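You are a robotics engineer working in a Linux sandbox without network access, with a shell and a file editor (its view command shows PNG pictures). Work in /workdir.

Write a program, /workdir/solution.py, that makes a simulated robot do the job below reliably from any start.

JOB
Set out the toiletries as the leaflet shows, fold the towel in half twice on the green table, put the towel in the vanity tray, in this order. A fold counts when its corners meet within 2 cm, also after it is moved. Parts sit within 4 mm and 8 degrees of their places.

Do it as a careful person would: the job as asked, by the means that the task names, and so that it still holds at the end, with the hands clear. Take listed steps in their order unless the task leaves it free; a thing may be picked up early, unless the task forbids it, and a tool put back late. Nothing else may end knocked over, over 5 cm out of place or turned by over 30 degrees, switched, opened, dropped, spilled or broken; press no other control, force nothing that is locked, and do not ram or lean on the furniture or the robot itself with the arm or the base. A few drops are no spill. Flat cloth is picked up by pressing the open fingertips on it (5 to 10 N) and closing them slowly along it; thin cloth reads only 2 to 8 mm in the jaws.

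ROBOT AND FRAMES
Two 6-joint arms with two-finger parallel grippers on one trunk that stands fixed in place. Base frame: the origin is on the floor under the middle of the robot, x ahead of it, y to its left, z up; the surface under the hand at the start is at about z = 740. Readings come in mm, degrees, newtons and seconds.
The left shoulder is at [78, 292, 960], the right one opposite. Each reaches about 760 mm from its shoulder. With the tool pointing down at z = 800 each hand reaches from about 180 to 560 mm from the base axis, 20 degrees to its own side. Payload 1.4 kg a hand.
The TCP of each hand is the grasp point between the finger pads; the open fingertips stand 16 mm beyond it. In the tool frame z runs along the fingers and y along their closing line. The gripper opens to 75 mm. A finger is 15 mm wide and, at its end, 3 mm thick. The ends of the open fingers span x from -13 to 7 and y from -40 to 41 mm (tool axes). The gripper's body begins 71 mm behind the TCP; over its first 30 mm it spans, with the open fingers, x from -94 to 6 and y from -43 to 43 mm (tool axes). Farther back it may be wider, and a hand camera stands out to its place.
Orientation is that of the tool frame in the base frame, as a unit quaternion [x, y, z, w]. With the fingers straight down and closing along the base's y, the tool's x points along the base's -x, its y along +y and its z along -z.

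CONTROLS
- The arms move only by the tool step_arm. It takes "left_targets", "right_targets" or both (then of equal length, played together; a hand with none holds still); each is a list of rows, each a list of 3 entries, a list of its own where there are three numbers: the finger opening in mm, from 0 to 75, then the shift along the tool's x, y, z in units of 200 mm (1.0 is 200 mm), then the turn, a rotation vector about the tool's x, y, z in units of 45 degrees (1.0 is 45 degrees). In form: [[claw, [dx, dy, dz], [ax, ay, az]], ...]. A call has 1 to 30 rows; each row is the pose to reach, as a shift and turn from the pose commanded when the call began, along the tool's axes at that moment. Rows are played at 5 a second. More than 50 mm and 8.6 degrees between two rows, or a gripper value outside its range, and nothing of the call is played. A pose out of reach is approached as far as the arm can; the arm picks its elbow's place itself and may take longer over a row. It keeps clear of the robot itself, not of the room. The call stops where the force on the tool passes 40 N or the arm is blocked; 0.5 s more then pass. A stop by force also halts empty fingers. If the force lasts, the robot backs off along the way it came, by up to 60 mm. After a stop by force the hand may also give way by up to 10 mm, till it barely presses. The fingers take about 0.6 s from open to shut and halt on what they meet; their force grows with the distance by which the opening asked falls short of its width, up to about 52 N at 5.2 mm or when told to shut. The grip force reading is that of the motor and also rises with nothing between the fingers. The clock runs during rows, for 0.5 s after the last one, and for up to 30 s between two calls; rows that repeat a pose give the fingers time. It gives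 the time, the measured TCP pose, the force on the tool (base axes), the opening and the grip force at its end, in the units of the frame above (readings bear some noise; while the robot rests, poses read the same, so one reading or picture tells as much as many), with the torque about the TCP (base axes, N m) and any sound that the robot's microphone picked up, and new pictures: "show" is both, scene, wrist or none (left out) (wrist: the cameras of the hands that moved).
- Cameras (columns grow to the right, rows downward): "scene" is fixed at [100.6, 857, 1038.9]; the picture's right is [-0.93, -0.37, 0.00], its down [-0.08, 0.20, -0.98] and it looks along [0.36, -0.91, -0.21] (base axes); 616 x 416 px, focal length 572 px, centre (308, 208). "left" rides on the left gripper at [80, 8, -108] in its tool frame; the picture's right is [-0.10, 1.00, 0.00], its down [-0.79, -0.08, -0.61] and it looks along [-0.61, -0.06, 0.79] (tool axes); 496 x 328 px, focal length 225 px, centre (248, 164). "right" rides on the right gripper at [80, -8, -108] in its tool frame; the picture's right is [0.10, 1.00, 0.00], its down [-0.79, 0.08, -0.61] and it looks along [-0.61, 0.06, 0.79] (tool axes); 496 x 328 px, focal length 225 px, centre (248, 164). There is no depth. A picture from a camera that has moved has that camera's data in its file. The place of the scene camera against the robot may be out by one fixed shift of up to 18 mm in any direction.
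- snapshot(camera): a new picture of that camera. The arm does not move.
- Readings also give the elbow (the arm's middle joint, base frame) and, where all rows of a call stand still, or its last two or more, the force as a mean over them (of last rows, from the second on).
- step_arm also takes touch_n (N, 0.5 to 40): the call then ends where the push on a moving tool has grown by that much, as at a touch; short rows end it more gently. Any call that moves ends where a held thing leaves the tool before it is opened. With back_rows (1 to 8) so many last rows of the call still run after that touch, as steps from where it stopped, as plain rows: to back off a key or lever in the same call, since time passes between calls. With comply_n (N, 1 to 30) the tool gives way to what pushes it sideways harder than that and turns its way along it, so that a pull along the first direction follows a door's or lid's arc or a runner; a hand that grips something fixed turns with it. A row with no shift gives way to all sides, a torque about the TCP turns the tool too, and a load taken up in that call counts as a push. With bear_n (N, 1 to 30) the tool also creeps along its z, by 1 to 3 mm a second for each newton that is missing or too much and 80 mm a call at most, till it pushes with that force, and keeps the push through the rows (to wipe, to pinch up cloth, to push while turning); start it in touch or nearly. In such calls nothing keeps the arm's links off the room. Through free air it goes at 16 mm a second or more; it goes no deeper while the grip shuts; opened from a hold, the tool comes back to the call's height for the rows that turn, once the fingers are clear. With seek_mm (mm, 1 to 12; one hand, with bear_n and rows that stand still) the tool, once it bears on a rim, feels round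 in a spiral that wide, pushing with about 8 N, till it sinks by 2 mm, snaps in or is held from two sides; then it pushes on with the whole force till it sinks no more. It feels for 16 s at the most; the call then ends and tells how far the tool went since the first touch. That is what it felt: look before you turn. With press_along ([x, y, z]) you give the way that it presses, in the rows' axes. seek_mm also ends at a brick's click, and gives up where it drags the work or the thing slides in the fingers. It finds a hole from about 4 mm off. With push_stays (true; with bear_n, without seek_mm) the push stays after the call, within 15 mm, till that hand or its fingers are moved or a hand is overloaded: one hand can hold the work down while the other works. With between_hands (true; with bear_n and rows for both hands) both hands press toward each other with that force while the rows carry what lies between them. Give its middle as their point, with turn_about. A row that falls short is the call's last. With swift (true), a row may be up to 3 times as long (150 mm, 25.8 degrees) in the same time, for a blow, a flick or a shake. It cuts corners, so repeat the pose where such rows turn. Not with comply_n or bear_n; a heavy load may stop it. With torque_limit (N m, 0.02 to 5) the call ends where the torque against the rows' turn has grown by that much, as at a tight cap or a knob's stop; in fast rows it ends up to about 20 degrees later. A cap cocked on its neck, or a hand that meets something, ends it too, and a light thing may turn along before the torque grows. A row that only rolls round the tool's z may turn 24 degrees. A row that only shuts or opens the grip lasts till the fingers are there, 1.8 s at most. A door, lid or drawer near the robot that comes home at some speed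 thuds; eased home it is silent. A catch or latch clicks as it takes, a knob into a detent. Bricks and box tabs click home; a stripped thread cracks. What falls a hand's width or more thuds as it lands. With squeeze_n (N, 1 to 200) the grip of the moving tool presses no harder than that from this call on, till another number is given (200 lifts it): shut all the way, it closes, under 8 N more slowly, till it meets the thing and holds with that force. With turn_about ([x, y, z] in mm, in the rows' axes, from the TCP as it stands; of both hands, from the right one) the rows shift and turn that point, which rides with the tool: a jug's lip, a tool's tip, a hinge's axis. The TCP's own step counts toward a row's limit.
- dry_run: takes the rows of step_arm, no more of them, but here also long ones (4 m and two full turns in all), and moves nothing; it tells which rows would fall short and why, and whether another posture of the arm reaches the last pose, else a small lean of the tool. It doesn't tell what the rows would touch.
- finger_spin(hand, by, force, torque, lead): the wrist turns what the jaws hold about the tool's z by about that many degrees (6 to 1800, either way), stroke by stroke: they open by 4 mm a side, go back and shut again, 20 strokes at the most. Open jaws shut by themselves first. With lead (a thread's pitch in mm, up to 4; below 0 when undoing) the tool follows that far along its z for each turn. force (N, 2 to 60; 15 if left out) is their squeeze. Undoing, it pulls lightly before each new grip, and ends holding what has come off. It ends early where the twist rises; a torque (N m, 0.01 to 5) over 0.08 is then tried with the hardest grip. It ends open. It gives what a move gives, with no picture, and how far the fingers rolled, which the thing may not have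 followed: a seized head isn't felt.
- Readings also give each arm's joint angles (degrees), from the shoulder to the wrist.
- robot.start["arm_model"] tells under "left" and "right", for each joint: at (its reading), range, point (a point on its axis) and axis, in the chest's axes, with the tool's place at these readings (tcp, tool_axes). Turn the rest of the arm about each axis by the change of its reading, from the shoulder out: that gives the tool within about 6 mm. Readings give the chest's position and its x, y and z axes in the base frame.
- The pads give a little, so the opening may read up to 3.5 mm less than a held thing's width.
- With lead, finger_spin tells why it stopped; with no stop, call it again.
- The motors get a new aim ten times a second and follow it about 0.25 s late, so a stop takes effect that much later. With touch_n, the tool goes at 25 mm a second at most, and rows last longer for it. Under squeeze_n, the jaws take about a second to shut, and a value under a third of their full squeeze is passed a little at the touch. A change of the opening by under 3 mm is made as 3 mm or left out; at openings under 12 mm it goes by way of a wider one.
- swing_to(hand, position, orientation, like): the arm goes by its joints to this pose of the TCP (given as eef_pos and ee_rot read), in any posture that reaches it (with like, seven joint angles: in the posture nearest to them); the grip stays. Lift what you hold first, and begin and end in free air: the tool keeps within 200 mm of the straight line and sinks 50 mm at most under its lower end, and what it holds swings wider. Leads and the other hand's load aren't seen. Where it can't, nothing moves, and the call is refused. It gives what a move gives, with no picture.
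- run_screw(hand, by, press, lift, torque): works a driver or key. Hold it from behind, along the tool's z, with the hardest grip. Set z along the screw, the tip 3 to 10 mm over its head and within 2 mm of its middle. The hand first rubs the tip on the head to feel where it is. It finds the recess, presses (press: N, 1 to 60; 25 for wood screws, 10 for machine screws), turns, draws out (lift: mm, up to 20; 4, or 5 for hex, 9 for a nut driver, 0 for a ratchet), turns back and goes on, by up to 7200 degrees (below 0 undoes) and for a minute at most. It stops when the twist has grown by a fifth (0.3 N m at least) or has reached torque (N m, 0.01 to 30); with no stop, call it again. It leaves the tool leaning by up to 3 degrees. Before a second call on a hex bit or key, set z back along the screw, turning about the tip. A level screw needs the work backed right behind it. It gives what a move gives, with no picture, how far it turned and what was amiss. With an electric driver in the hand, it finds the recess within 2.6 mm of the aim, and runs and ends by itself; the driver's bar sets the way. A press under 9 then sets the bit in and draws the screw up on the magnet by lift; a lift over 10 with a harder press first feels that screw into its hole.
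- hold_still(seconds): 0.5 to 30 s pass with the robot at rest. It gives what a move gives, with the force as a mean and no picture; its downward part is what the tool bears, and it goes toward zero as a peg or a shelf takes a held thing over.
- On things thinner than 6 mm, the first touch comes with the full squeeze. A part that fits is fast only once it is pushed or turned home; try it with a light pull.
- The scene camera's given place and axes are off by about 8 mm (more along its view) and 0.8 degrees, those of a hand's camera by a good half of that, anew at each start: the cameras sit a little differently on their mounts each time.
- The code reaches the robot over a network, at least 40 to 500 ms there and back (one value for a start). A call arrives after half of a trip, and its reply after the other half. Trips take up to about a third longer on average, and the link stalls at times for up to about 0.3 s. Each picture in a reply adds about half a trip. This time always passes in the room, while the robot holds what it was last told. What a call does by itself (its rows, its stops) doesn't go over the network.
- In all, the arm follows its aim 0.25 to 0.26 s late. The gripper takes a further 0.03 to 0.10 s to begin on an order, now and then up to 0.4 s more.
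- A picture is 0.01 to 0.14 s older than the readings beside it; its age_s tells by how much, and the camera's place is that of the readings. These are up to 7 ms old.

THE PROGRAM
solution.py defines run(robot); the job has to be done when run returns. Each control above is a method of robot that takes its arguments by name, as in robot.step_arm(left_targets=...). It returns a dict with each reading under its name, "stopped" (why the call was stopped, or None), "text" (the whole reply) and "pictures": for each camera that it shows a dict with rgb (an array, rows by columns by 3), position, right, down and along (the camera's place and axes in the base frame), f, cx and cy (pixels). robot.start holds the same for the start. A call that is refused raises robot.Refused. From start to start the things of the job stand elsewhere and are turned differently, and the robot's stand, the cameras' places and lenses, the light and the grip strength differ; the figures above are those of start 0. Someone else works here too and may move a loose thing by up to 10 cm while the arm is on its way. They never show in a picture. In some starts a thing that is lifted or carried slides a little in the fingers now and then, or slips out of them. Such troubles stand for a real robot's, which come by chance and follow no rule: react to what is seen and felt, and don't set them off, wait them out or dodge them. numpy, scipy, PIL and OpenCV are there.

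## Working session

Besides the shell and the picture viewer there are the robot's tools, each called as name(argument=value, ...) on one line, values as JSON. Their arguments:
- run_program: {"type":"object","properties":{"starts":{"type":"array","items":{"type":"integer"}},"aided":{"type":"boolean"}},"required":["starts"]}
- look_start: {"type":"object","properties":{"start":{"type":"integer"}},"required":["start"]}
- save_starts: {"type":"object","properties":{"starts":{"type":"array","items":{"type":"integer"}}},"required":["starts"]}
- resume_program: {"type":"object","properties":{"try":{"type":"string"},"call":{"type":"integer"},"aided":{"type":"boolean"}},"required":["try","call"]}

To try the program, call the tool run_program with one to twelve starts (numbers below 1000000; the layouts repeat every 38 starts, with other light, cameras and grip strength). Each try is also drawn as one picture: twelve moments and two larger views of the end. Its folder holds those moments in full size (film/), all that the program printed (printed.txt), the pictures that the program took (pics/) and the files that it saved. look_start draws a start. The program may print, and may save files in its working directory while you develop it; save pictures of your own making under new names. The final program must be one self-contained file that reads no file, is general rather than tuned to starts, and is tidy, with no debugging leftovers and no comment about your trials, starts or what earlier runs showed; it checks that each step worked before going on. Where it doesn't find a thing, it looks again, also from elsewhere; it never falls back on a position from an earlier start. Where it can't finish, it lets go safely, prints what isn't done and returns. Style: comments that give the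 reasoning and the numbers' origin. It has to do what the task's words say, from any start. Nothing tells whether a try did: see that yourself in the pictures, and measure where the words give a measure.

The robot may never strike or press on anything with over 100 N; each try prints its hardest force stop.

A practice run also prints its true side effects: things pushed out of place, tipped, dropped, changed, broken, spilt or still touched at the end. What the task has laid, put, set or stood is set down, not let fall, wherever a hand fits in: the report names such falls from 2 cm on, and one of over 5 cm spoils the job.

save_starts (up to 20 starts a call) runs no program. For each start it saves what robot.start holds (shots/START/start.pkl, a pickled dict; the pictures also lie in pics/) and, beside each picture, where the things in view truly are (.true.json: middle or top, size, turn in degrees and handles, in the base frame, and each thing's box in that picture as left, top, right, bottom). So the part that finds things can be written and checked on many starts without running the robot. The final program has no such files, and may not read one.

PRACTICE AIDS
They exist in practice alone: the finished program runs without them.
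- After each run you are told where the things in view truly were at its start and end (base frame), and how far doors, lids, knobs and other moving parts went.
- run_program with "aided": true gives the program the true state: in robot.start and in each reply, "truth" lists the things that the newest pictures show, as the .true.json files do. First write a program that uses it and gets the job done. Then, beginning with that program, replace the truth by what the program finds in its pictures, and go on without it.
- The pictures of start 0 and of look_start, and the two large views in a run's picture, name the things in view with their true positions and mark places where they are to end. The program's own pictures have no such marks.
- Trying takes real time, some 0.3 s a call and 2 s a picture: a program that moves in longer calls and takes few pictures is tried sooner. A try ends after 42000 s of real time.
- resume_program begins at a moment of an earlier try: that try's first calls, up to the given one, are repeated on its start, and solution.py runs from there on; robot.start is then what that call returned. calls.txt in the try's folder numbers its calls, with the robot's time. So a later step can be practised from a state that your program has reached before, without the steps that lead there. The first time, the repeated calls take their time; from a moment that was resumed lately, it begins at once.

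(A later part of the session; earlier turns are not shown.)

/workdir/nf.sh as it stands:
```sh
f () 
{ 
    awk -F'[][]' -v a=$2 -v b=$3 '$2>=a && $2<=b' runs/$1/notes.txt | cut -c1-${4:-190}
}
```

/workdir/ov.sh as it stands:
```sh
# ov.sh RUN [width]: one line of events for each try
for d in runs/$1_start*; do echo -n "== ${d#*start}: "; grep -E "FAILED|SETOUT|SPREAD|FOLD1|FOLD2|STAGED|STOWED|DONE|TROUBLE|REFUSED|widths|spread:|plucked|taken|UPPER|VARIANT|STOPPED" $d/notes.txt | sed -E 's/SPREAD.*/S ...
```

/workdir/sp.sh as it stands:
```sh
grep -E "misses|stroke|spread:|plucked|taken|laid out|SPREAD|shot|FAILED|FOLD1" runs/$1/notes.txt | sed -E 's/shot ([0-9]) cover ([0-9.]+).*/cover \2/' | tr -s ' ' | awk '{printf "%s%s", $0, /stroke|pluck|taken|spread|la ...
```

```bash
cd /workdir && sed -n 421,720p src/60_towel.py; cat src/70_run.py
```

```text
    def slide(self, points, turned=0.0, gap=26.0):
        """Lay the fingertips lightly on the cloth and take it along through these points, turning it so far."""
        arm, pitch, turns = self.arm, np.arange(0, 76, 4), np.linspace(-turned / 2, turned / 2, len(points))
        for off in (0, 15, -15, 30, -30, 50, -50):
            poses = []
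            for point, yaw in zip(points, bearing(points.mean(0) - arm.base) + off + turns):
                R = tool(yaw, pitch)
                best = self.room.best_pose(arm, point - R @ PINCH, R, pitch, gap, margin=6.0, elbow=36)
                poses += [] if best is None else [(point - R[best] @ PINCH, R[best])]
            if len(poses) == len(points):
                break
        else:
            raise Failure("a part of the towel is out of reach")
        p, R = poses[0]
        self.room.travel(arm, p + 90 * UP, R)
        self.body.move(arm, (p + 60 * UP, R, gap), (p, R), speed=90)
        self.body.move(arm, *poses[1:], speed=90, press=2.0)
        note("  slid", arm.pose()[0] - poses[-1][0], arm.force)  #dbg
        p, R = arm.pose()
        self.body.move(arm, (at(p, TABLE_Z + 120), R))

    def span(self, length, shift=0.0):
        """The hands' places for a hold near both ends of an edge."""
        return {self.body.left: shift + length / 2 - HEM, self.body.right: shift - length / 2 + HEM}

    def two_handed(self, ends, grip=None):
        return Hold(self.room, grip or SHEET, self.span(norm(ends[0] - ends[1])), line(*ends), self.site)

    def can_take(self, ends):
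        """Whether both hands get at the ends of an edge, with some room for error."""
        point, inward = line(*ends, SHEET.depth - 8)
        stations = [(point + 15 * way, inward, 0.0, SHEET.jaws) for way in heading(inward + np.arange(0, 360, 90))]
        return self.room.chart.read(self.room.bare, ends).min() > 18 and self.two_handed(ends).reaches(stations)

    def can_shake(self, ends):
        return self.can_take(ends) and self.runway(self.two_handed(ends)) is not None

    def hang(self, point, inward, goal):
        """Lift the gripped edge until the towel hangs free, bring it over a goal and let it come to rest."""
        self.hold.lead(over(point, inward, (5, 40), (40, 150)))
        self.hold.hung = True
        start, turned = point + 40 * heading(inward), wrap(self.site[1] - inward)
        self.hold.lead([(at(start + part * (goal - start), TABLE_Z + HANG + 45), inward + part * turned)
                        for part in np.linspace(0, 1, 4)])
        self.body.call("hold_still", seconds=1.0)
        tw(self, "hanging", "scene")  #dbg

    def runway(self, hold):
        """The stations for laying the towel flat while drawing it toward the robot, or None if there is no room."""
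        site, ahead = self.site
        steps = np.array([(0, HANG + 18), (-60, HANG - 26), (10 - HANG, 45), (-25 - HANG, 14), (-70 - HANG, 36)])
        for aside, forth in grid([0, 50, 100], np.arange(290, 160, -20)).reshape(-1, 2):
            stations = over(site + aside * heading(ahead - 90), ahead, *(steps + [forth, 0]))
            if hold.reaches(stations):  # the last is where the fingers open to
                return stations[:-1]
        return None

    def lay_out(self, *taken):
        """Lay the towel down flat; if it has just been taken, hang it up first."""
        stations = self.runway(self.hold)
        if stations is None:
            raise Failure("there is no room to lay the towel down")
        if taken:
            self.hang(*taken, stations[0][0])
        self.middle = at((stations[0][0] + stations[-1][0]) / 2, TABLE_Z)
        self.hold.lead(stations, speed=70)
        tw(self, "laid out", "scene")  #dbg
        self.hold.let_go(self.site[1] + 180)

    def shake_out(self, ends):
        """Lift the towel by a part of its edge, so that whatever is tucked under falls out."""
        self.hold, taken = self.two_handed(ends), line(*ends, SHEET.depth)
        self.hold.hover(*taken)
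        self.hold.pinch(*taken)
        tw(self, "taken")  #dbg
        self.lay_out(*taken)

    def pluck(self, outline, number):
        """Lift the towel by its top layer at a corner of the outline, another one each time, so that it falls open."""
        peaks = np.flatnonzero(outline.bends == ndimage.maximum_filter1d(outline.bends, 31, mode="wrap"))
        points = at(outline.rim[peaks] - LOOP.depth * outline.normals[peaks], TABLE_Z)
        # Folding leaves the towel's own corners at the near left.
        cost = (strain(self.arm, points, 260, 480) + np.maximum(70 - outline.bends[peaks], 0)
                - 15 * outline.normals[peaks] @ heading(self.site[1] + 150))
        best = np.argsort(cost)[number % min(3, len(peaks))]
        inward = bearing(-outline.normals[peaks[best]])
        for deeper in (0, 14, -10, 28):
            taken = points[best] + deeper * heading(inward), inward
            self.set_down()
            self.hold = Hold(self.room, LOOP, {self.arm: 0.0}, taken)
            self.hold.hover(*taken)
            self.hold.pinch(*taken)
            if self.arm.opening < ONE_LAYER:
                break
        tw(self, "plucked", "left")  #dbg
        self.hold.places, side = {self.arm: 120.0}, self.hold.turns[self.arm]
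        self.hold.choose_turns(self.site)
        inward += side - self.hold.turns[self.arm]  # a loop is the same from both sides
        self.lay_out(taken[0] - 120 * heading(inward + 90), inward)

    def set_down(self):
        """After a mishap, put down what is still in the hands, and lift them."""
        hold = self.hold
        if hold and hold.places and hold.hung:
            with suppress(Failure):
                for arm in [arm for arm in hold.places if arm.opening < 1.2]:
                    del hold.places[arm]
                    self.room.park(arm)
                if hold.places:
                    self.lay_out()
        if hold and hold.places:
            for arm in [arm for arm in hold.places if arm.opening > 1.2 and arm.gap == 0]:
                p, R = arm.pose()
                with suppress(Failure):
                    self.body.move(arm, (at(p, min(p[2], self.room.tray.ground(p) + 40)), R), speed=60)
            with suppress(Failure):
                hold.let_go(0.0, 0.0)
        self.body.lift_hands()

    @staticmethod
    def aim(views, ends):
        """The ends of a long side, each as the hand that is over it sees it."""
        ends = [sharpen_corner(view, end, line(*ends)[1] + side) for view, end, side in zip(views, ends, (-45, 45))]
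        if abs(norm(ends[0] - ends[1]) - SIZE[0]) > 25:
            raise Failure("the towel's corners are not where they should be")
        return np.array(ends)

    def take_side(self, grip, ends, insets=0.0):
        """Pinch a long side near its corners, which lie so far inside these ends. Returns the line gripped."""
        self.hold = hold = self.two_handed(ends + insets, grip)
        ends = self.aim(hold.hover(*line(*ends, grip.depth)), ends) + insets
        hold.places = self.span(norm(ends[0] - ends[1]))
        tw(self, "hover")  #dbg
        hold.pinch(*line(*ends, grip.depth))
        tw(self, "pinched", "left", "right")  #dbg
        return line(*ends, grip.depth)

    def take_upper_edge(self):
        """Take a first fold that went askew by its upper layer again. Returns the line gripped, or None."""
        for _ in range(3):
            outline = self.survey()
            ends = self.near_side(outline.frame(STRIP))
            if not (0.4 < outline.cover < 0.6 and self.can_take(ends)):
                break
            note("UPPER")  #dbg
            with suppress(Failure):
                seen = [self.inspect(end, line(*ends)[1] + side, 2) for end, side in zip(ends, (-45, 45))]
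                ends, insets = map(np.array, zip(*seen))
                taken = self.take_side(UPPER_EDGE, ends, np.clip(insets, -20, 20))
                if max(arm.opening for arm in self.body.arms) < ONE_LAYER:
                    return taken
            if self.hold.places:
                self.hold.let_go(line(*ends)[1] + 180)
        return None

    def first_fold(self):
        """Hang the towel from both hands by a long side, lay its lower half down away from the robot, and bring
        the upper half back over it."""
        site, ahead = self.site = self.choose_site()
        taken = (self.creased and self.take_upper_edge()) or self.take_side(SHEET, self.spread())
        hold = self.hold
        taut = SIZE[0] + 6  # the soft arms give by about that much
        hold.places = self.span(taut)
        # The lower edge hangs up to 50 mm off plumb. It is first trailed over the table, so that it cannot tuck under.
        for back in range(90, 19, -10):
            run_up = over(site, ahead, (-back, HANG + 45), (-back, HANG + 18), (20 - back, HANG - 2 - back / 7))
            behind = run_up[0][0] + np.outer(np.linspace(-0.5, 0.5, 9), taut * heading(ahead + 90))
            if from_plinth(behind).min() > 50 and hold.reaches(run_up):
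                break
        note("  run-up", back)  #dbg
        self.hang(*taken, run_up[0][0])
        self.middle = site + STRIP[1] / 2 * heading(ahead)
        hold.lead(run_up[1:] + over(site, ahead, (68, HANG - 30), (170, 115)), speed=70)
        hold.lead(over(site, ahead, (138, 105), (90, 96), (55, 72)), speed=70)
        ends = site + np.outer([0.5, -0.5], SIZE[0] * heading(ahead + 90))
        ends = self.aim([self.body.look(arm) for arm in hold.places], ends)
        # The second fold makes the inner layer some 21 mm too long (pi times the layers' spacing).
        # Share that between its ends.
        hold.places = self.span(taut, 12.5)
        tw(self, "coming back", "scene")  #dbg
        hold.lead(over(*line(*ends), (24, 35), (14, 2 * CLOTH)), speed=40)  # 14 mm of the edge are in the fingers
        tw(self, "down")  #dbg
        hold.let_go(line(*ends)[1] + 180)
        tw(self, "FOLD1", "scene")  #dbg
        self.creased = True

    def inspect(self, corner, inward, layers):
        """Look closely at a corner from outside. Returns its place and the way on to the top layer's corner."""
        off, pitch = grid(np.arange(-40, 41, 10), np.arange(-10, 41, 5)).reshape(-1, 2).T
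        R = tool(inward + off, pitch)
        p = corner - R @ (self.arm.mount()[0] + 200 * np.array([-0.29, 0.0, 0.96]))
        hidden = from_plinth(self.arm.camera(p, R)[0]) < 15
        best = self.room.best_pose(self.arm, p, R, 0.5 * np.abs(off) + np.abs(pitch - 25) + 1e3 * hidden, 0.0)
        if best is not None:
            self.room.travel(self.arm, p[best], R[best], (TABLE_Z + 90, CRUISE))
        view = (best is None and self.room.look_at(self.arm, corner, 250)) or self.body.look(self.arm)
        corner = sharpen_corner(view, corner, inward)
        note("  inset", layers, top_inset(view, corner, inward, layers), best is not None)  #dbg
        return at(corner, TABLE_Z), top_inset(view, corner, inward, layers)

    def check_corner(self, corner, inward, layers):
        """The corner's place, if its layers meet."""
        corner, inset = self.inspect(corner, inward, layers)
        # Along the strip, an offset of 20 mm reads as 24 with two layers and as 17 with four. Across it, less can
        # be allowed, since the next steps add to it.
        if norm((inset @ turn(self.site[1] * UP))[:2] / [18, 24 if layers == 2 else 17]) > 1:
            raise Undone("the towel's corners do not meet")
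        return corner

    def second_fold(self):
        """Turn the strip's right end over onto its left end, so that the new crease faces the tray."""
        outline, depth = self.survey(), DOUBLE.depth
        left, right = self.near_side(outline.frame(STRIP))
        inward = bearing(left - right)
        # A layer that overshoots the other by 13 mm makes the strip wider by half of that; a tuck makes it narrower.
        widths = [outline.girth(end + step * heading(inward), inward - 90) for end, step in ((left, -42), (right, 42))]
        note("  widths", np.array(widths))  #dbg
        tw(self, "strip")  #dbg
        if np.abs(np.array(widths) - STRIP[1]).max() > 6.5:
            raise Undone("the first fold is askew")
        left, right = self.check_corner(left, inward - 135, 2), self.check_corner(right, inward - 45, 2)
        inward = bearing(left - right)
        # The grip is nearer to the loose corners than to the creased side, which is stiff and follows by itself.
        left, right = np.array([left, right]) + STRIP[1] / 3 * heading(inward - 90)
        self.hold = hold = Hold(self.room, DOUBLE, {self.arm: 0.0}, (right, inward), (left, inward))
        right = sharpen_edge(hold.hover(right + depth * heading(inward), inward)[0], right, inward)
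        hold.pinch(right + depth * heading(inward), inward)
        tw(self, "pinched", "left")  #dbg
        radius = SIZE[0] / 2 - depth  # the arc stays lower than that, so that it does not pull at the half that lies
        arc = [(-7 - (radius - 7) * np.cos(a), 7 * a + 0.8 * radius * np.sin(a), -hold.tilt * min(a / 2, 1))
               for a in np.radians(np.arange(20, 161, 20))]
        hold.lead(over((left + right) / 2, inward, *arc), speed=70)
        left = sharpen_edge(self.body.look(self.arm), left, inward + 180)
        tw(self, "over")  #dbg
        short = depth + 4.5  # the outline is that of the second layer, which stands out beyond the first
        hold.lead(over(left, inward, (-short, 40, -hold.tilt), (-short, 20, -hold.tilt)), speed=40)
        tw(self, "down", "left")  #dbg
        hold.let_go(inward)
        tw(self, "FOLD2", "scene")  #dbg
        self.middle, self.axis = left - SIZE[0] / 4 * heading(inward), inward

    def find_packet(self):
        """Find the twice folded towel. Returns its length and width, and its rim in the tray's frame."""
        outline = self.survey(330, in_tray=True)
        corners = outline.frame(PACKET)
        self.axis += wrap(bearing(corners[1] - corners[0]) - self.axis, 180)
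        own = (outline.rim - outline.middle) @ turn(self.axis * UP)
        self.middle = at(outline.middle + turn(self.axis * UP) @ (own.min(0) + own.max(0)) / 2, TABLE_Z)
        size = np.array([outline.girth(self.middle, self.axis + way) for way in (0, 90)])
        note("packet", self.room.tray.to_own(self.middle), self.axis, size)  #dbg
        return size, self.room.tray.to_own(outline.rim)

    def check_packet(self):
        size, _ = self.find_packet()
        if np.abs(size - PACKET).max() > 14:
            raise Undone("the second fold is askew")
        self.check_corner(self.middle + turn(self.axis * UP) @ at(size / 2, 0.0), self.axis - 135, 4)
        self.room.look_at_tray()

    def stow(self):
        """Slide the packet up to the tray and draw it in over the rim by its crease. It is never hung up, since that
        shifts its layers."""
        size, rim = self.find_packet()
        room, tray = self.room, self.room.tray
        arm, last = room.nearer_arm(tray.to_room(at(BAY_MIDDLE, 0.0))), tray.yaw + 90
        places = tray.to_room([[x, 295, TABLE_Z] for x in (-40, -55, -70, -85)])
        stage = places[np.maximum(norm((places - arm.base)[:, :2]), 650).argmin()]
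        if rim[:, 1].min() > TRAY_HALF[1]:  # under two fingers set wide, it follows 92 % of the hand's turn
            room.make_way(self.arm)
            way = at(np.linspace(self.middle, stage, 3), TABLE_Z + 4 * PRESSED)
            self.slide(way, wrap(last - self.axis) / 0.92, 70.0)
            self.middle, self.axis = stage, last
            size, rim = self.find_packet()
            pk(self, "STAGED")  #dbg
        if rim[:, 1].max() > TRAY_HALF[1] + 10:
            room.make_way(arm)
            # The drag ends with the crease against the bay's far wall.
            inward, end = self.axis, tray.to_room([-38, -39, TRAY_FLOOR])
            crease = self.middle - size[0] / 2 * heading(inward)
            crease[2] = tray.ground(crease)
            self.hold = hold = Hold(room, CREASE, {arm: 0.0}, (crease, inward), (end, last))
            step = CREASE.depth * heading(inward)
            point = sharpen_edge(hold.hover(crease + step, inward)[0], crease, inward) + step
            hold.pinch(point, inward)
            pk(self, "pinched", arm.name)  #dbg
            # The hand leans away from the toiletries as it comes down, and overshoots so that the open end drops in.
            approach = over(point, inward, (-8, 30), (-30, 50)) + over(end, last, (120, 60, -15), (60, 42, -25))
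            landing = over(end, last, (-9, 26, -30), (0, 22, -30))
            hold.lead(approach[:4 if crease[2] == TABLE_Z else 1] + landing, speed=60)
            pk(self, "laid", "scene", arm.name)  #dbg
            hold.let_go(last + 180, 0.4)
            self.middle, self.axis = end + 70 * heading(last), last
            size, rim = self.find_packet()
        pk(self, "STOWED", "scene")  #dbg
        if (np.abs(rim[:, :2]) > TRAY_HALF + 10).any():
            raise Failure("the towel is not all in the tray")


# ---------------------------------------------------------------- the job

def run(robot):
    body, to_do = Body(robot), ["set out the toiletries", "fold the towel twice and put it in the tray"]
    keep(body=body)  #dbg
    try:
        tray, views = calibrate(body)
        room = Room(body, tray, views)
        towel = Towel(room)
        keep(tray=tray, room=room, towel=towel)  #dbg
        toiletries = Toiletries(room, views, towel)
        toiletries.set_out()
        note("SETOUT")  #dbg
        del to_do[0]
        towel.put_away()
        to_do = ["make sure that the toiletries are still in their wells"]
        toiletries.set_out(toiletries.take_stock(toiletries.items))
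        to_do = ["draw the hands back"]
        room.park(*body.arms)
        note("DONE")  #dbg
    except (Failure, robot.Refused, ValueError) as failure:  # the last comes from a fit with nothing to go on
        note(_tb.format_exc())  #dbg
        print("Stopped, since %s. Not done: %s." % (failure, "; ".join(to_do)))
        with suppress(Failure, robot.Refused):  # each step puts down what it holds when it fails
            for arm in body.arms:
                body.grip(arm, min(arm.opening + 20, OPEN))
            body.lift_hands()
```

```bash
cd /workdir && bash ov.sh 069; python3 an8.py 064 069
```

```text
== 1012: [223] SETOUT [415] SPREAD [443] FOLD1 [15, 15] [456] widths [140.9 142.5] [480] FOLD2 [16] [529] STAGED 16 [556] STOWED 12 [563] DONE 
== 1013: [225] SETOUT [391] SPREAD [421] FOLD1 [11, 13] [434] widths [140.9 143.8] [458] FOLD2 [16] [505] STAGED 16 [532] STOWED 13 [539] DONE 
== 1014: [322] SETOUT [454] taken [476] SPREAD [504] FOLD1 [10, 12] [517] widths [140.7 141.5] [541] FOLD2 [20] [591] STAGED 20 [618] STOWED 15 [625] DONE 
== 1015: [213] SETOUT [344] taken [366] SPREAD [395] FOLD1 [9, 21] [408] widths [143.2 142.6] [432] FOLD2 [13] [483] STAGED 14 [509] STOWED 21 [517] DONE 
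== 1022: [304] SETOUT [534] taken [536] STOPPED (left hand): the held thing left the tool [538] spread: (left hand): the held thing left the tool [779] SPREAD [807] FOLD1 [8, 20] [820] widths [143.7 147. ] [844] FOLD2 [9] [892] STAGED 9 [917] STOWED 6 [924] DONE 
== 1024: [225] SETOUT [340] SPREAD [368] FOLD1 [6, 10] [378] widths [140.6 142.4] [402] FOLD2 [18] [449] STAGED 18 [477] STOWED 13 [484] DONE 
== 1025: [217] SETOUT [429] taken [510] taken [532] SPREAD [561] FOLD1 [10, 11] [574] widths [142.9 141.9] [598] FOLD2 [14] [644] STAGED 14 [671] STOWED 12 [678] DONE 
== 1026: [72] STOPPED (right hand): the held thing left the tool [76] TROUBLE (right hand): the held thing left the tool [140] TROUBLE the lotion is not where it was put [259] STOPPED (right hand): the held thing left the tool [263] TROUBLE (right hand): the held thing left the tool [350] SETOUT [466] SPREAD [495] FOLD1 [9, 9] [508] widths [143.9 143. ] [532] FOLD2 [14] [543] FAILED 2 corners do not meet [565] plucked [802] plucked [803] spread: the towel is not in the fingers [917] plucked [918] spread: the towel is not in the fingers [1026] plucked [1159] spread: the towel is not in the fingers [1177] FAILED 0 the towel could not be spread out [1278] plucked [1429] STOPPED (left hand): the held thing left the tool [1432] plucked [1706] plucked [1809] FAILED 0 the towel could not be spread out [1959] plucked [2102] plucked [2103] spread: the towel is not in the fingers [2196] plucked [2329] SPREAD [2357] FOLD1 [12, 14] [2370] widths [142. 144.2] [2394] FOLD2 [21] [2439] STAGED 19 [2465] STOWED 14 [2472] DONE 
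== 1027: [234] SETOUT [329] SPREAD [357] FOLD1 [5, 18] [377] widths [141.7 148.5] [401] FOLD2 [18] [446] STAGED 17 [481] STOWED 16 [488] DONE 
== 1028: [256] SETOUT [455] SPREAD [484] FOLD1 [9, 15] [497] widths [141.7 141.6] [521] FOLD2 [14] [567] STAGED 15 [593] STOWED 12 [600] DONE 
== 1045: [277] SETOUT [398] SPREAD [415] STOPPED (left hand): the held thing left the tool [417] FAILED 0 (left hand): the held thing left the tool [957] plucked [1062] FAILED 0 the towel could not be spread out [1192] taken [1232] SPREAD [1260] FOLD1 [9, 24] [1270] widths [142.8 147.4] [1294] FOLD2 [17] [1337] STAGED 17 [1363] STOWED 12 [1370] DONE 
== 1060: [256] SETOUT [363] SPREAD [392] FOLD1 [11, 20] [405] widths [143.7 143.3] [429] FOLD2 [14] [475] STAGED 13 [501] STOWED 14 [508] DONE 
064_start231 [ 2  5 -5 13] [ 1  6  0 10 -5 -5] 15 [ 4  4  6  6  0 -5] 12
064_start235 [  0   6 -10  12] [ 0  6 -6 10  4 -1] 14 [ 3  1 -1  4  5 -6] 11
064_start237 [ 0  5 -2 15] [-1  6  2  9 -1 -4] 13 [ 3  2  7  6  2 -6] 13
064_start238 [ 2  8  0 15] [ 1  8 -1 17 -2  5] 17 [ 3  7  2 12 -1  2] 12
064_start242 [ 3  6 -5 11] [ 3  6 -3 18 -2  4] 18 [ 3  5  0 12  0  0] 12
064_start256 [ 2  7 -4 12] [ 1  7 -3 14 -9 -2] 17 [  1   5  -4   8 -10  -4] 14
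064_start257 [ 0  7 -1 11] [ 1  6  3 14 -2 -1] 15 [ 0  2  2  7 -3 -6] 13
064_start258 [ 0 10 -5 13] [ 0 10 -4 13  1  5] 13 [ 3  5  1  6 -1 -2] 8
064_start259 [ 3  8 -3  8] [ 2  7  2 12 -2 -2] 14 [ 2  3  3  6 -2 -6] 13
064_start260 [ 2  8 -1 12] [ 2  9  1 16 -2  1] 16 [ 2  3  3  8 -1 -5] 13
064_start261 [ 1  7 -5 19] [ 0  7 -5  9 -4  0] 10 [ 2  8 -4  8 -5  0] 10
064_start263 [ 1  8 -3 10] [ 1  9 -1 19 -6  5] 19 [ 2  7  0 13 -6 -1] 15
069_start1012 [ 4 14 -1 15] [ 3 13 -2 16 -2  8] 16 [ 3 12 -2 11 -4  3] 12
069_start1013 [ 3 11 -6 11] [ 3 11 -6 15  0  7] 16 [ 2  9 -6 12 -6  3] 13
069_start1014 [ 1 11 -2 12] [ 1 11  3 20  0  7] 20 [ 1  7  3 15 -2  4] 15
069_start1015 [ 4  8 -1 21] [ 4  8  4  1 -4 -2] 12 [  4   7   3  -1  -9 -11] 22
069_start1022 [ 4  7 -3 20] [ 2  7 -1  1  3 -2] 9 [ 4  0  4  0  3 -5] 5
069_start1024 [ 0  6 -1 10] [-1  6  2 18 -3  4] 18 [ 1  1  4 10 -2 -2] 13
069_start1025 [ 1 10 -3 11] [ 2 10  0 14 -3  0] 14 [ 3  6  5  8  0 -3] 12
069_start1026 [10 -4  2 14] [12 -3 -2 12 -3  0] 20 [ 4  4 -2  6 -6 -7] 14
069_start1027 [  0   5 -13  13] [-1  6 -7  7  6 -5] 17 [  0   0  -5   2   3 -12] 16
069_start1028 [ 4  8 -3 14] [ 3  8  0 14 -4  2] 14 [ 5  8  0 11 -5  0] 12
069_start1045 [  4   9 -16  18] [ 1  8 -8 13  3  0] 17 [ 3  5 -5 10  2 -1] 13
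069_start1060 [ 5 10 -3 20] [ 3  9  1 14 11  6] 14 [ 4 11  1 14  5  8] 14
[ 2.3  7.5 -3.9 13.8  1.8  7.5 -1.3 12.8 -1.1  1.2 15.7  2.6  5.1  0.6  8.1 -1.8 -2.6 13.2]
[2.2 3.2 4.  3.5 2.5 2.9 3.3 4.8 4.1 3.9 2.7 1.3 3.2 3.6 4.1 4.  4.6 2.9]
```

```bash
cd /workdir && source nf.sh; f 069_start1026 525 566 220; bash sp.sh 069_start1026 200 | head -130
```

```text
[525]   led left [-3.29  0.87 -2.37] [0 0 0] gap 3.60
[527] over [[-4,199,3],[-1,-52,73],[-3,-42,75],[4,8,11]] tips [[37,155,76]] D [60]
[528]   led left [-2.6   1.04 -1.81] [0 0 0] gap 3.60
[529] down [[-4,199,3],[3,-22,33],[1,-7,31],[3,8,8]] tips [[36,180,31]] D [30]
[532] FOLD2 [[-4,199,3],[0,-5,25],[3,9,14],[3,8,6]]   D [14]
[540] shot 2 cover 0.25 [[309. 471. 743.] [309. 466. 768.] [312. 480. 757.] [312. 479. 749.]] 0.28
[540] packet [-134.3  513.   740. ] 91.50 [199.8 144. ]
[543]   corner left [302.7 489.2 742.8] -47.30 [0.79 1.  ]
[543]   inset 4 [  0.51 -19.49   0.  ] True
[543] FAILED 2 the towel's corners do not meet
[544] site [313.3 271.8 740. ] 0 [-195.  400.  740.] 1.60 1.60
[551] shot 2 cover 0.28 [[309. 471. 743.] [309. 466. 768.] [312. 480. 757.] [312. 479. 749.]] 0.28
[557] shot 2 cover 0.28 [[309. 471. 743.] [309. 466. 768.] [312. 480. 757.] [312. 479. 749.]] 0.28
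[557] misses [[  5.9 191.1] [235.7 131.5]] plain [184.7  30. ] 1 tired 0
[557] stroke [206.3 379.1  49.6   0.   12.6 -23.9 260. ] lack 228.71
[564]   pinch left [-3.75 -6.73  3.47] gap 3.60 [-3.3  1.1  7.2] pitch 0 felt 3.26
[565] plucked [[3,198,3],[22,-4,19],[6,7,20],[3,7,10]] tips [[53,182,11]] D [22]
[566]   led left [-1.09 -2.91 -3.  ] [0 0 0] gap 3.60
[357] cover 0.33 misses [[240.9 7.4] [ 76. 218.4]] plain [173.2 30. ] 1 tired 0 stroke [164.2 57.2 42.8 0. 52.7 -29.9 340. ] lack 234.80
[375] cover 0.53 misses [[ 45. 199.2] [ 94.6 1.9]] plain [ 30. 252.3] 1 tired 0 stroke [132.1 94.2 33.2 0. 0. 0. 240. ] lack 192.29
[395] cover 0.71 misses [[ 29.1 146.3] [ 46.1 8.6]] plain [172.7 331.4] 1 tired 0 stroke [112.1 15.5 26.6 1.2 0. 23.5 200. ] lack 124.86
[411] cover 0.70 misses [[ 31.5 148. ] [ 46.6 6.7]] plain [ 17.2 341.9] 1 tired 1 stroke [ 70.6 12.2 0.3 1.2 0. -0. 240. ] lack 135.41
[430] cover 0.96 misses [[21.62 13.25] [ 0.31 5.67]] plain [337. 394.9] 1 tired 0 stroke [15.4 0. 0. 0. 0. -0. 40. ] lack 15.40
[448] cover 0.98 misses [[ 2.57 10.45] [ 0.99 14.74]] plain [389.9 380.1] 1 tired 1 stroke [12.4 0. 0.1 0. 0. -4.8 60. ] lack 8.62
[466] cover 0.98 misses [[7.13 2.09] [6.76 6.99]] plain [383.8 385.9] 1 tired 2 stroke [ 0.95 0.1 0.04 0. 0. 1.57 20. ] lack 0.99
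[466] SPREAD [[350. 481.7 745.5] [319. 88. 745.5]]
[495] FOLD1 [[-4,199,3],[-2,-193,3],[-2,-184,9],[0,207,14]] D [9, 9]
[508] cover 0.53 cover 0.25 FAILED 2 the towel's corners do not meet
[551] cover 0.28 cover 0.28 misses [[ 5.9 191.1] [235.7 131.5]] plain [184.7 30. ] 1 tired 0 stroke [206.3 379.1 49.6 0. 12.6 -23.9 260. ] lack 228.71
[565] plucked [[3,198,3],[22,-4,19],[6,7,20],[3,7,10]] tips [[53,182,11]] D [22]
[572] laid out [[124,114,3],[-7,119,5],[174,216,19],[131,118,12]] tips [[4,115,24]] D [8]
[585] cover 0.38 misses [[113.6 228.5] [102.1 16.3]] plain [ 30. 241.2] 0 tired 0 stroke [102.7 225.2 33.8 0. 0. -27.7 240. ] lack 221.94
[601] cover 0.45 misses [[168.6 2.6] [ 32.7 195.9]] plain [203.3 30. ] 1 tired 0 stroke [170.1 207.2 16.8 0. 15.2 -16.6 340. ] lack 189.66
[616] cover 0.49 misses [[139.5 1.2] [ 49.7 181.4]] plain [215.3 114.6] 1 tired 0 stroke [102. 11.3 30. 5.1 0. -9.6 140. ] lack 174.28
[629] cover 0.56 misses [[ 85.9 3.6] [ 34. 180.5]] plain [254.2 131.8] 1 tired 0 stroke [101.6 22. 0.4 0. 0. -10.6 160. ] lack 174.45
[645] cover 0.57 misses [[ 80.1 3.6] [ 23.3 172.7]] plain [252.2 145.4] 1 tired 1 stroke [ 98. 0.7 17.3 0. 0. -0. 180. ] lack 165.45
[657] cover 0.58 misses [[ 64.5 3.9] [ 34.9 174.2]] plain [257.2 129.8] 1 tired 2 stroke [ 98.9 7.9 5.1 0. 0. 11.4 180. ] lack 167.53
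[669] cover 0.59 misses [[ 67.5 3.5] [ 22.1 165.8]] plain [252.9 30. ] 1 tired 0 stroke [125.9 14.8 14.5 0.7 0. -9.6 140. ] lack 157.83
[684] cover 0.63 misses [[ 70.1 5.3] [ 10.7 166.6]] plain [289.6 168.4] 1 tired 0 stroke [122.1 14.2 2.6 0. 0. -13.5 240. ] lack 148.67
[700] cover 0.65 misses [[ 68.3 3.9] [ 13.9 152.3]] plain [283.2 168. ] 1 tired 1 stroke [ 81. 0. 8. 0. 3.5 12.7 200. ] lack 137.21
[712] cover 0.69 misses [[94.2 4.8] [ 5.8 88.7]] plain [177.5 177.2] 1 tired 0 stroke [ 81.8 14.2 0.4 0. 0. -21. 180. ] lack 87.92
[724] cover 0.68 misses [[ 75.8 1.6] [ 14.3 123.1]] plain [218.3 164.9] 1 tired 1 stroke [138.9 1.5 77. 0. 0. -21.8 180. ] lack 107.27
[739] cover 0.68 misses [[ 78.1 3.5] [ 7.3 126.5]] plain [230.7 173.9] 1 tired 2 stroke [100. 41.1 16.3 0. 0. 22.9 200. ] lack 116.93
[754] cover 0.67 misses [[ 79.3 3.2] [ 7.2 116.3]] plain [181.5 177.9] 1 tired 3 stroke [ 51.2 7.9 0.1 0. 18.4 0. 140. ] lack 102.59
[767] cover 0.69 misses [[108.1 2.8] [ 4.4 93.7]] plain [184.4 179.6] 1 tired 4 stroke [ 91.1 0.1 8.5 0. 0. -0. 220. ] lack 100.60
[779] cover 0.69 misses [[ 83. 7.4] [ 3.8 123.2]] plain [224.8 181.5] 1 tired 5 stroke [ 65.7 3.6 0. 0.9 0. 24.5 220. ] lack 108.59
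[794] cover 0.70 misses [[ 74.5 4.3] [ 11.9 124.4]] plain [244.2 162.3] 1 tired 6 stroke [ 63.6 0. 7.3 0. 0. -15.2 120. ] lack 112.11
[802] plucked [[285,-74,3],[11,199,7],[280,238,3],[282,-73,10]] tips [[247,187,1]] D [3]
[803] spread: the towel is not in the fingers
[815] cover 0.69 misses [[ 81.4 8.4] [ 7.8 119.7]] plain [200.3 175.6] 1 tired 0 stroke [ 76.2 0.4 10. 0. 0. -18. 140. ] lack 109.51
[836] cover 0.69 misses [[ 83.3 7. ] [ 7.2 124.9]] plain [242.3 173.1] 1 tired 1 stroke [ 90.3 1.6 4. 23. 0. 21.3 180. ] lack 114.29
[852] cover 0.69 misses [[ 75.4 4.1] [ 12.2 128.3]] plain [250.9 163.1] 1 tired 2 stroke [ 44.8 0.2 4. 0. 0. 0. 140. ] lack 106.43
[867] cover 0.70 misses [[110.5 4.5] [ 0.7 82. ]] plain [178.9 186.3] 1 tired 3 stroke [ 72.2 6.3 0. 0. 0. -19.4 160. ] lack 100.75
[882] cover 0.69 misses [[ 86.6 1.6] [ 11.4 115.4]] plain [186.5 171.9] 1 tired 4 stroke [108.8 0. 18.8 0. 0. -0. 120. ] lack 106.37
[894] cover 0.70 misses [[ 87.3 3.1] [ 5.4 122.9]] plain [222.4 176.9] 1 tired 5 stroke [ 60. 5.9 0. 11.6 0. 15.3 120. ] lack 114.47
[909] cover 0.70 misses [[ 87.6 1.2] [ 5.3 113.7]] plain [187.5 175.8] 1 tired 6 stroke [ 71.7 0.3 0.3 0. 26.6 11.8 180. ] lack 102.83
[917] plucked [[236,-107,3],[-26,175,7],[250,213,3],[232,-106,10]] tips [[151,-127,5]] D [4]
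[918] spread: the towel is not in the fingers
[931] cover 0.70 misses [[ 82.1 1.8] [ 7.3 120. ]] plain [186.6 171.1] 1 tired 0 stroke [ 62.8 0.2 11.5 0. 10.8 0. 140. ] lack 109.61
[946] cover 0.70 misses [[112.1 6.3] [ 3.2 78.5]] plain [176.9 182.6] 1 tired 1 stroke [ 70. 6.5 0.3 0. 0. -17.4 140. ] lack 105.99
[959] cover 0.71 misses [[ 89.4 6.7] [ 6.6 103. ]] plain [174.1 176.4] 1 tired 2 stroke [40.2 0.5 3.4 0. 0. 10.6 80. ] lack 94.15
[974] cover 0.72 misses [[ 83.2 9. ] [ 7.1 111.5]] plain [191.2 175.5] 1 tired 3 stroke [ 88.5 1.4 19.8 5.6 1.5 -0. 100. ] lack 99.61
[990] cover 0.70 misses [[ 79.9 4.5] [ 6.9 128.5]] plain [225.8 174. ] 1 tired 4 stroke [ 81.8 13.5 2. 0. 21.5 27.9 240. ] lack 120.51
[1006] cover 0.71 misses [[121.4 6.6] [ 6.2 69.3]] plain [175.8 180.4] 1 tired 5 stroke [ 63.3 1. 0.1 0. 0. -17.5 140. ] lack 107.24
[1018] cover 0.72 misses [[ 84.4 2.6] [ 10.2 111.2]] plain [221.6 168.2] 1 tired 6 stroke [ 24.7 0.1 0.1 0. 13.5 -9.4 140. ] lack 104.39
[1026] plucked [[212,-7,3],[50,312,8],[296,310,3],[211,-5,10]] tips [[71,293,2]] D [2]
[1033] laid out [[208,128,3],[-10,101,3],[128,202,3],[199,122,3]] tips [[4,117,15]] D [11]
[1047] cover 0.41 misses [[178.1 52.4] [ 9. 225.2]] plain [ 8.6 174. ] 1 tired 0 stroke [139.3 15.1 38.4 4. 0. -13.1 220. ] lack 217.56
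[1062] cover 0.46 misses [[156.1 3.8] [ 40.9 212.2]] plain [182.3 30. ] 1 tired 0 stroke [ 51.7 27.4 0.2 0. 0. -27.9 240. ] lack 205.16
[1075] cover 0.46 misses [[ 6.1 160. ] [233.2 38. ]] plain [216.1 30. ] 1 tired 1 stroke [ 90.6 36.9 45.3 4.3 5.3 -16.5 120. ] lack 221.76
[1091] cover 0.46 misses [[ 20. 157.3] [235.3 26.4]] plain [170. 30.] 1 tired 2 stroke [38.3 24.4 16.1 0. 0. 6.2 80. ] lack 223.17
[1106] cover 0.44 misses [[ 20.3 159.9] [237. 27.4]] plain [153. 30.] 1 tired 3 stroke [ 88.8 8.4 30.8 0. 0. -0. 160. ] lack 229.45
[1121] cover 0.46 misses [[153.5 24. ] [ 22.8 213.6]] plain [167.6 30. ] 1 tired 4 stroke [ 63.1 6.9 1. 0. 0. 20.9 160. ] lack 206.78
[1137] cover 0.48 misses [[160.5 9.6] [ 6.3 217.6]] plain [206.8 175.4] 1 tired 5 stroke [116.3 0.5 13.3 0. 0. -14.1 240. ] lack 211.05
[1152] cover 0.47 misses [[ 9.4 127.8] [228.3 44.7]] plain [246.1 30. ] 0 tired 6 stroke [ 83.4 185.8 4.5 0. 0. 8.7 120. ] lack 214.16
[1159] spread: the towel is not in the fingers
[1172] cover 0.48 misses [[ 4.1 130.4] [226.9 46.1]] plain [249.9 30. ] 0 tired 0 stroke [105.3 265.7 50.3 3.6 0. 0. 160. ] lack 214.35
[1177] FAILED 0 the towel could not be spread out
[1189] cover 0.49 misses [[159.3 3.6] [ 11.8 210.1]] plain [213.2 164.7] 1 tired 0 stroke [173. 100.6 19.7 0. 16.7 16.3 340. ] lack 204.04
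[1201] cover 0.49 misses [[220.8 36.8] [ 3.6 133.8]] plain [ 30. 188.2] 0 tired 1 stroke [105.3 82.6 41.8 3.9 0. -30.6 280. ] lack 213.27
[1217] cover 0.49 misses [[149.2 3.6] [ 21.3 208.8]] plain [222.8 148.7] 1 tired 2 stroke [ 71.2 26.1 12. 0. 0. -10.6 160. ] lack 201.48
[1229] cover 0.49 misses [[148.5 5.1] [ 21.5 208. ]] plain [220.8 147.7] 1 tired 3 stroke [138.8 5.3 19.1 0. 0. 24.5 200. ] lack 201.33
[1245] cover 0.49 misses [[153.2 3.4] [ 10.5 215.2]] plain [227.6 165. ] 1 tired 4 stroke [ 72.4 0.9 0. 0. 0. 9.8 140. ] lack 209.02
[1258] cover 0.49 misses [[154.4 5.7] [ 11.5 211. ]] plain [215.1 164.4] 1 tired 5 stroke [107.6 0.1 1.1 0. 11.8 0. 240. ] lack 203.81
[1270] cover 0.49 misses [[146.1 5.9] [ 19.6 204.3]] plain [223. 150.7] 1 tired 6 stroke [ 34.8 0.4 0. 0. 0. -14.9 260. ] lack 196.52
[1278] plucked [[236,257,3],[56,408,12],[299,415,3],[207,239,3]] tips [[84,393,4]] D [34]
[1285] laid out [[291,167,3],[-28,116,5],[132,194,7],[222,201,3]] tips [[4,117,18]] D [78]
[1298] cover 0.45 misses [[ 69.1 76.3] [ 66.6 190.5]] plain [163.6 30. ] 1 tired 0 stroke [ 94.9 66.8 34. 0.1 0. -8.2 120. ] lack 182.30
[1314] cover 0.43 misses [[ 88.2 77.4] [ 70. 191.5]] plain [164.9 30. ] 1 tired 1 stroke [193.5 17.3 28.7 8.9 0. -14.6 280. ] lack 179.15
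[1329] cover 0.52 misses [[101.2 8.5] [ 61.3 186.4]] plain [274.7 30. ] 1 tired 0 stroke [144.6 21.4 0.8 0. 0. -26.1 220. ] lack 180.22
[1342] cover 0.53 misses [[101.1 5.9] [ 50.9 188.5]] plain [273.2 112.7] 1 tired 1 stroke [140.4 0.5 22.8 0. 0. -0. 220. ] lack 182.44
[1358] cover 0.53 misses [[ 98.3 8.2] [ 46.5 187.6]] plain [271.9 119.1] 1 tired 2 stroke [106.9 7.8 0.7 0. 0. 10.6 160. ] lack 181.43
[1370] cover 0.54 misses [[103. 6.6] [ 41. 191.6]] plain [261.2 126.3] 1 tired 3 stroke [110.9 0.7 0.6 0. 0. -0. 140. ] lack 185.34
[1385] cover 0.53 misses [[109. 5.1] [ 18.8 202.9]] plain [221.2 151.9] 1 tired 4 stroke [ 94.9 0.2 3.6 0. 0. -11.8 180. ] lack 194.60
[1400] cover 0.53 misses [[107. 4.3] [ 35.6 195.1]] plain [272. 132.4] 1 tired 5 stroke [125.8 0.3 1.3 0. 0. -0. 260. ] lack 188.29
[1412] cover 0.53 misses [[ 94.1 7.2] [ 57.1 189.7]] plain [274.8 30. ] 1 tired 6 stroke [126.4 1.1 0.2 0. 0. 11.6 180. ] lack 182.81
[1432] plucked [[234,142,15],[39,388,8],[305,397,3],[218,199,3]] tips [[196,174,9]] D [59]
[1439] laid out [[193,60,16],[282,114,4],[155,213,11],[109,62,19]] tips [[6,120,24]] D []
[1452] cover 0.40 misses [[ 29.8 89.3] [196.5 111.9]] plain [245.6 30. ] 1 tired 0 stroke [125.3 108.6 55.1 0. 0. 13.2 260. ] lack 190.25
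[1467] cover 0.48 misses [[ 10.6 84.8] [147.1 127.5]] plain [287.6 30. ] 1 tired 0 stroke [106. 43.9 15. 0. 0. 18.8 140. ] lack 140.08
[1480] cover 0.49 misses [[ 3.6 79.6] [137.3 125. ]] plain [300.1 30. ] 1 tired 1 stroke [123.7 6.4 33.1 0. 9.1 14.8 260. ] lack 131.25
[1492] cover 0.65 misses [[138.5 95.2] [ 96.3 14. ]] plain [ 4.1 224.1] 1 tired 0 stroke [122.2 30.4 28.6 3.5 10.7 -11.6 180. ] lack 108.68
[1507] cover 0.79 misses [[ 2.4 47. ] [ 1.7 139. ]] plain [280. 192.7] 1 tired 0 stroke [ 35.2 2.2 3.3 0. 0. 7.4 100. ] lack 118.53
[1521] cover 0.84 misses [[ 20.4 10.9] [ 2.6 129.7]] plain [342.1 222.7] 1 tired 0 stroke [ 63. 0.4 21. 0. 0. 11.7 180. ] lack 112.56
[1533] cover 0.85 misses [[ 3.5 6.4] [ 7.7 125.4]] plain [384.6 206. ] 1 tired 1 stroke [ 20.1 8.7 0.2 0. 3.8 -0. 200. ] lack 110.86
[1548] cover 0.86 misses [[ 4.1 6. ] [ 6.5 125.6]] plain [380.3 207.4] 1 tired 2 stroke [20.5 0. 0.2 0. 0. -6. 80. ] lack 108.92
[1563] cover 0.85 misses [[ 3.7 3. ] [ 9.7 127.7]] plain [395.2 195.2] 0 tired 3 stroke [ 11.9 298.4 240.9 0. 0. -0. 120. ] lack 114.13
[1578] cover 0.83 misses [[ 25.5 4.5] [ 6.5 125.4]] plain [351.8 209.4] 0 tired 4 stroke [ 1.4 248.3 237.1 0. 0. 3.3 40. ] lack 109.39
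[1592] cover 0.84 misses [[ 30.9 5.4] [ 4.7 128.3]] plain [344.1 227.4] 0 tired 5 stroke [ 19.3 241.1 254.1 0. 0. 5.6 40. ] lack 121.05
[1608] cover 0.86 misses [[ 11.7 9.9] [ 4.3 123.1]] plain [357.3 228.9] 0 tired 6 stroke [ 0.7 249.1 240.7 0. 0. 0. 20. ] lack 114.63
[1623] cover 0.84 misses [[ 17. 6.5] [ 1.7 127.9]] plain [355.2 220.7] 0 tired 7 stroke [ 1.2 246.9 239.7 0. 0.1 -1.7 20. ] lack 115.02
[1638] cover 0.85 misses [[ 17.9 3.6] [ 5. 127.3]] plain [357.1 223.4] 0 tired 8 stroke [ 1.4 245.5 238.7 0. 0. 1.7 20. ] lack 115.43
[1653] cover 0.85 misses [[ 20.8 2.9] [ 3.5 130.7]] plain [359. 226.] 0 tired 9 stroke [ 10. 242.2 246.4 0. 0. 2.9 20. ] lack 111.00
[1668] cover 0.85 misses [[ 17.7 4.1] [ 4.2 128. ]] plain [356.7 231.1] 0 tired 10 stroke [ 0.8 242.5 237.7 0. 0. -1.7 20. ] lack 109.65
[1683] cover 0.85 misses [[ 20.6 2.9] [ 2.4 127.7]] plain [360.4 223.3] 0 tired 11 stroke [ 0.9 242.4 236.9 2.1 1.4 -1.7 20. ] lack 109.88
[1698] cover 0.84 misses [[ 20. 3.6] [ 2.3 129.4]] plain [357.5 219.2] 0 tired 12 stroke [ 0. 241. 238.2 0. 0. -1.6 20. ] lack 110.81
[1706] plucked [[289,-214,7],[223,147,3],[-14,144,10],[164,-71,13]] tips [[192,128,1]] D []
[1715] laid out [[341,130,55],[18,98,3],[182,94,22],[247,143,18]] tips [[6,121,14]] D []
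[1728] cover 0.38 misses [[ 44.6 48.9] [155.8 173.5]] plain [215.7 30. ] 0 tired 0 stroke [ 74.5 96.1 67.4 11.4 0. 0. 160. ] lack 167.51
[1743] cover 0.36 misses [[ 31.9 236.1] [ 99.1 98.5]] plain [ 30. 105.2] 1 tired 1 stroke [149.5 50.4 35.9 0. 0. 12.3 200. ] lack 204.64
[1758] cover 0.38 misses [[182. 152. ] [ 84.6 5.7]] plain [ 30. 296.9] 1 tired 2 stroke [ 64.8 22.3 14.7 0. 0. -0. 100. ] lack 174.08
[1773] cover 0.41 misses [[ 70.2 200.1] [ 32.8 107.7]] plain [ 30. 134.2] 1 tired 0 stroke [ 70.8 72.6 48.5 0. 0. 0. 140. ] lack 165.21
[1789] cover 0.37 misses [[ 39.9 232.5] [ 86.4 101.4]] plain [ 30. 130.4] 1 tired 1 stroke [192.9 44.3 105.3 0. 0. 31.4 300. ] lack 199.60
[1805] cover 0.39 misses [[178.1 149.6] [ 82.2 3. ]] plain [ 30. 296.8] 1 tired 2 stroke [ 63.7 22. 17.8 0. 0. 10.1 200. ] lack 170.28
[1809] FAILED 0 the towel could not be spread out
[1820] cover 0.37 misses [[ 86.4 125.7] [206.1 23. ]] plain [ 90.2 143.7] 1 tired 0 stroke [148.9 23.2 19.5 0. 0. 0. 180. ] lack 199.48
[1832] cover 0.39 misses [[ 67. 54.7] [149.8 139.1]] plain [192.3 30. ] 1 tired 1 stroke [149. 49.9 11.3 0. 0. 29. 260. ] lack 143.14
[1844] cover 0.38 misses [[102.8 95.9] [ 7.6 239.1]] plain [167.1 175.8] 1 tired 2 stroke [100.5 52.9 15.4 0. 0. 24.1 200. ] lack 202.91
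[1859] cover 0.40 misses [[ 11.5 153.4] [ 80.3 189.5]] plain [184.9 81.3] 1 tired 0 stroke [111.2 9. 18.5 0. 12.3 -0. 120. ] lack 142.87
[1871] cover 0.40 misses [[180.8 140.8] [ 58.3 7.8]] plain [ 30. 304.8] 1 tired 1 stroke [131. 21.3 36.8 0. 0. -0. 260. ] lack 163.62
[1886] cover 0.41 misses [[176.9 114.8] [ 49.1 8.6]] plain [ 30. 322.8] 1 tired 2 stroke [160.8 17.2 27.5 0. 0. -13.5 240. ] lack 169.56
[1902] cover 0.41 misses [[180.2 126.6] [ 44.2 11.5]] plain [ 30. 320.9] 1 tired 3 stroke [ 95. 24. 0.6 2.7 7.4 -0. 180. ] lack 172.03
[1919] cover 0.43 misses [[173. 117.7] [ 44.5 8.2]] plain [ 30. 324.1] 1 tired 4 stroke [167.8 0.4 22.1 0. 0. 26.7 240. ] lack 162.52
[1934] cover 0.42 misses [[178.2 123.4] [ 39.9 11.6]] plain [ 30. 325.2] 1 tired 5 stroke [112.9 8.3 2.9 0. 0. -26.3 220. ] lack 168.67
[1951] cover 0.40 misses [[ 52.5 105.2] [ 46.5 226.4]] plain [153.6 30. ] 1 tired 6 stroke [121.2 0.4 15.6 0. 0. -21.8 180. ] lack 192.79
[1959] plucked [[210,269,21],[261,-80,3],[390,71,4],[258,165,3]] tips [[241,210,9]] D []
[1966] laid out [[-35,175,42],[274,15,3],[185,113,5],[61,90,3]] tips [[10,120,26]] D []
[1979] cover 0.39 misses [[211.3 112.3] [ 94.2 13. ]] plain [ 30. 241.1] 1 tired 0 stroke [126.6 139.3 53. 23.9 0. -20. 160. ] lack 184.22
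[1995] cover 0.42 misses [[ 15.5 14.9] [143.6 213. ]] plain [351.8 30. ] 1 tired 0 stroke [132.2 97.6 41.7 2.5 29.4 0. 260. ] lack 189.05
[2007] cover 0.45 misses [[ 6.7 38.3] [137.9 195. ]] plain [289.3 30. ] 1 tired 1 stroke [ 62.4 16.8 1.5 0. 0. -32.7 320. ] lack 176.12
[2019] cover 0.47 misses [[ 2.5 6.7] [140.2 191.5]] plain [391. 30.] 1 tired 0 stroke [129.4 0. 17.7 0. 0. -0. 240. ] lack 181.03
[2031] cover 0.46 misses [[ 6.1 13.7] [146.3 198.9]] plain [370.6 30. ] 1 tired 1 stroke [102.3 6. 1. 5.5 139.7 -19.5 240. ] lack 186.18
[2046] cover 0.44 misses [[ 56. 12.2] [141. 173.7]] plain [241.5 30. ] 1 tired 2 stroke [150.5 0.1 18. 0. 0. 27.8 240. ] lack 164.22
[2058] cover 0.47 misses [[ 13.2 9.3] [138.4 198.5]] plain [358.9 30. ] 1 tired 3 stroke [ 85.4 9.8 9.7 0. 19.5 -20.7 160. ] lack 181.17
[2070] cover 0.46 misses [[ 5.3 19.8] [150.9 196.6]] plain [359.3 30. ] 1 tired 4 stroke [ 50.9 11.3 2. 0. 0. 16.6 140. ] lack 174.49
[2082] cover 0.45 misses [[ 50.9 15.8] [134.9 175.1]] plain [222.1 30. ] 1 tired 5 stroke [ 83.6 0.9 0.2 0. 0. -29.7 280. ] lack 159.91
[2094] cover 0.47 misses [[ 3.5 13.9] [140.7 198.7]] plain [366.2 30. ] 1 tired 6 stroke [135. 2.7 1. 0. 0. 14.8 260. ] lack 171.95
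[2102] plucked [[235,206,5],[157,-170,3],[256,-56,3],[216,74,3]] tips [[263,152,5]] D []
```

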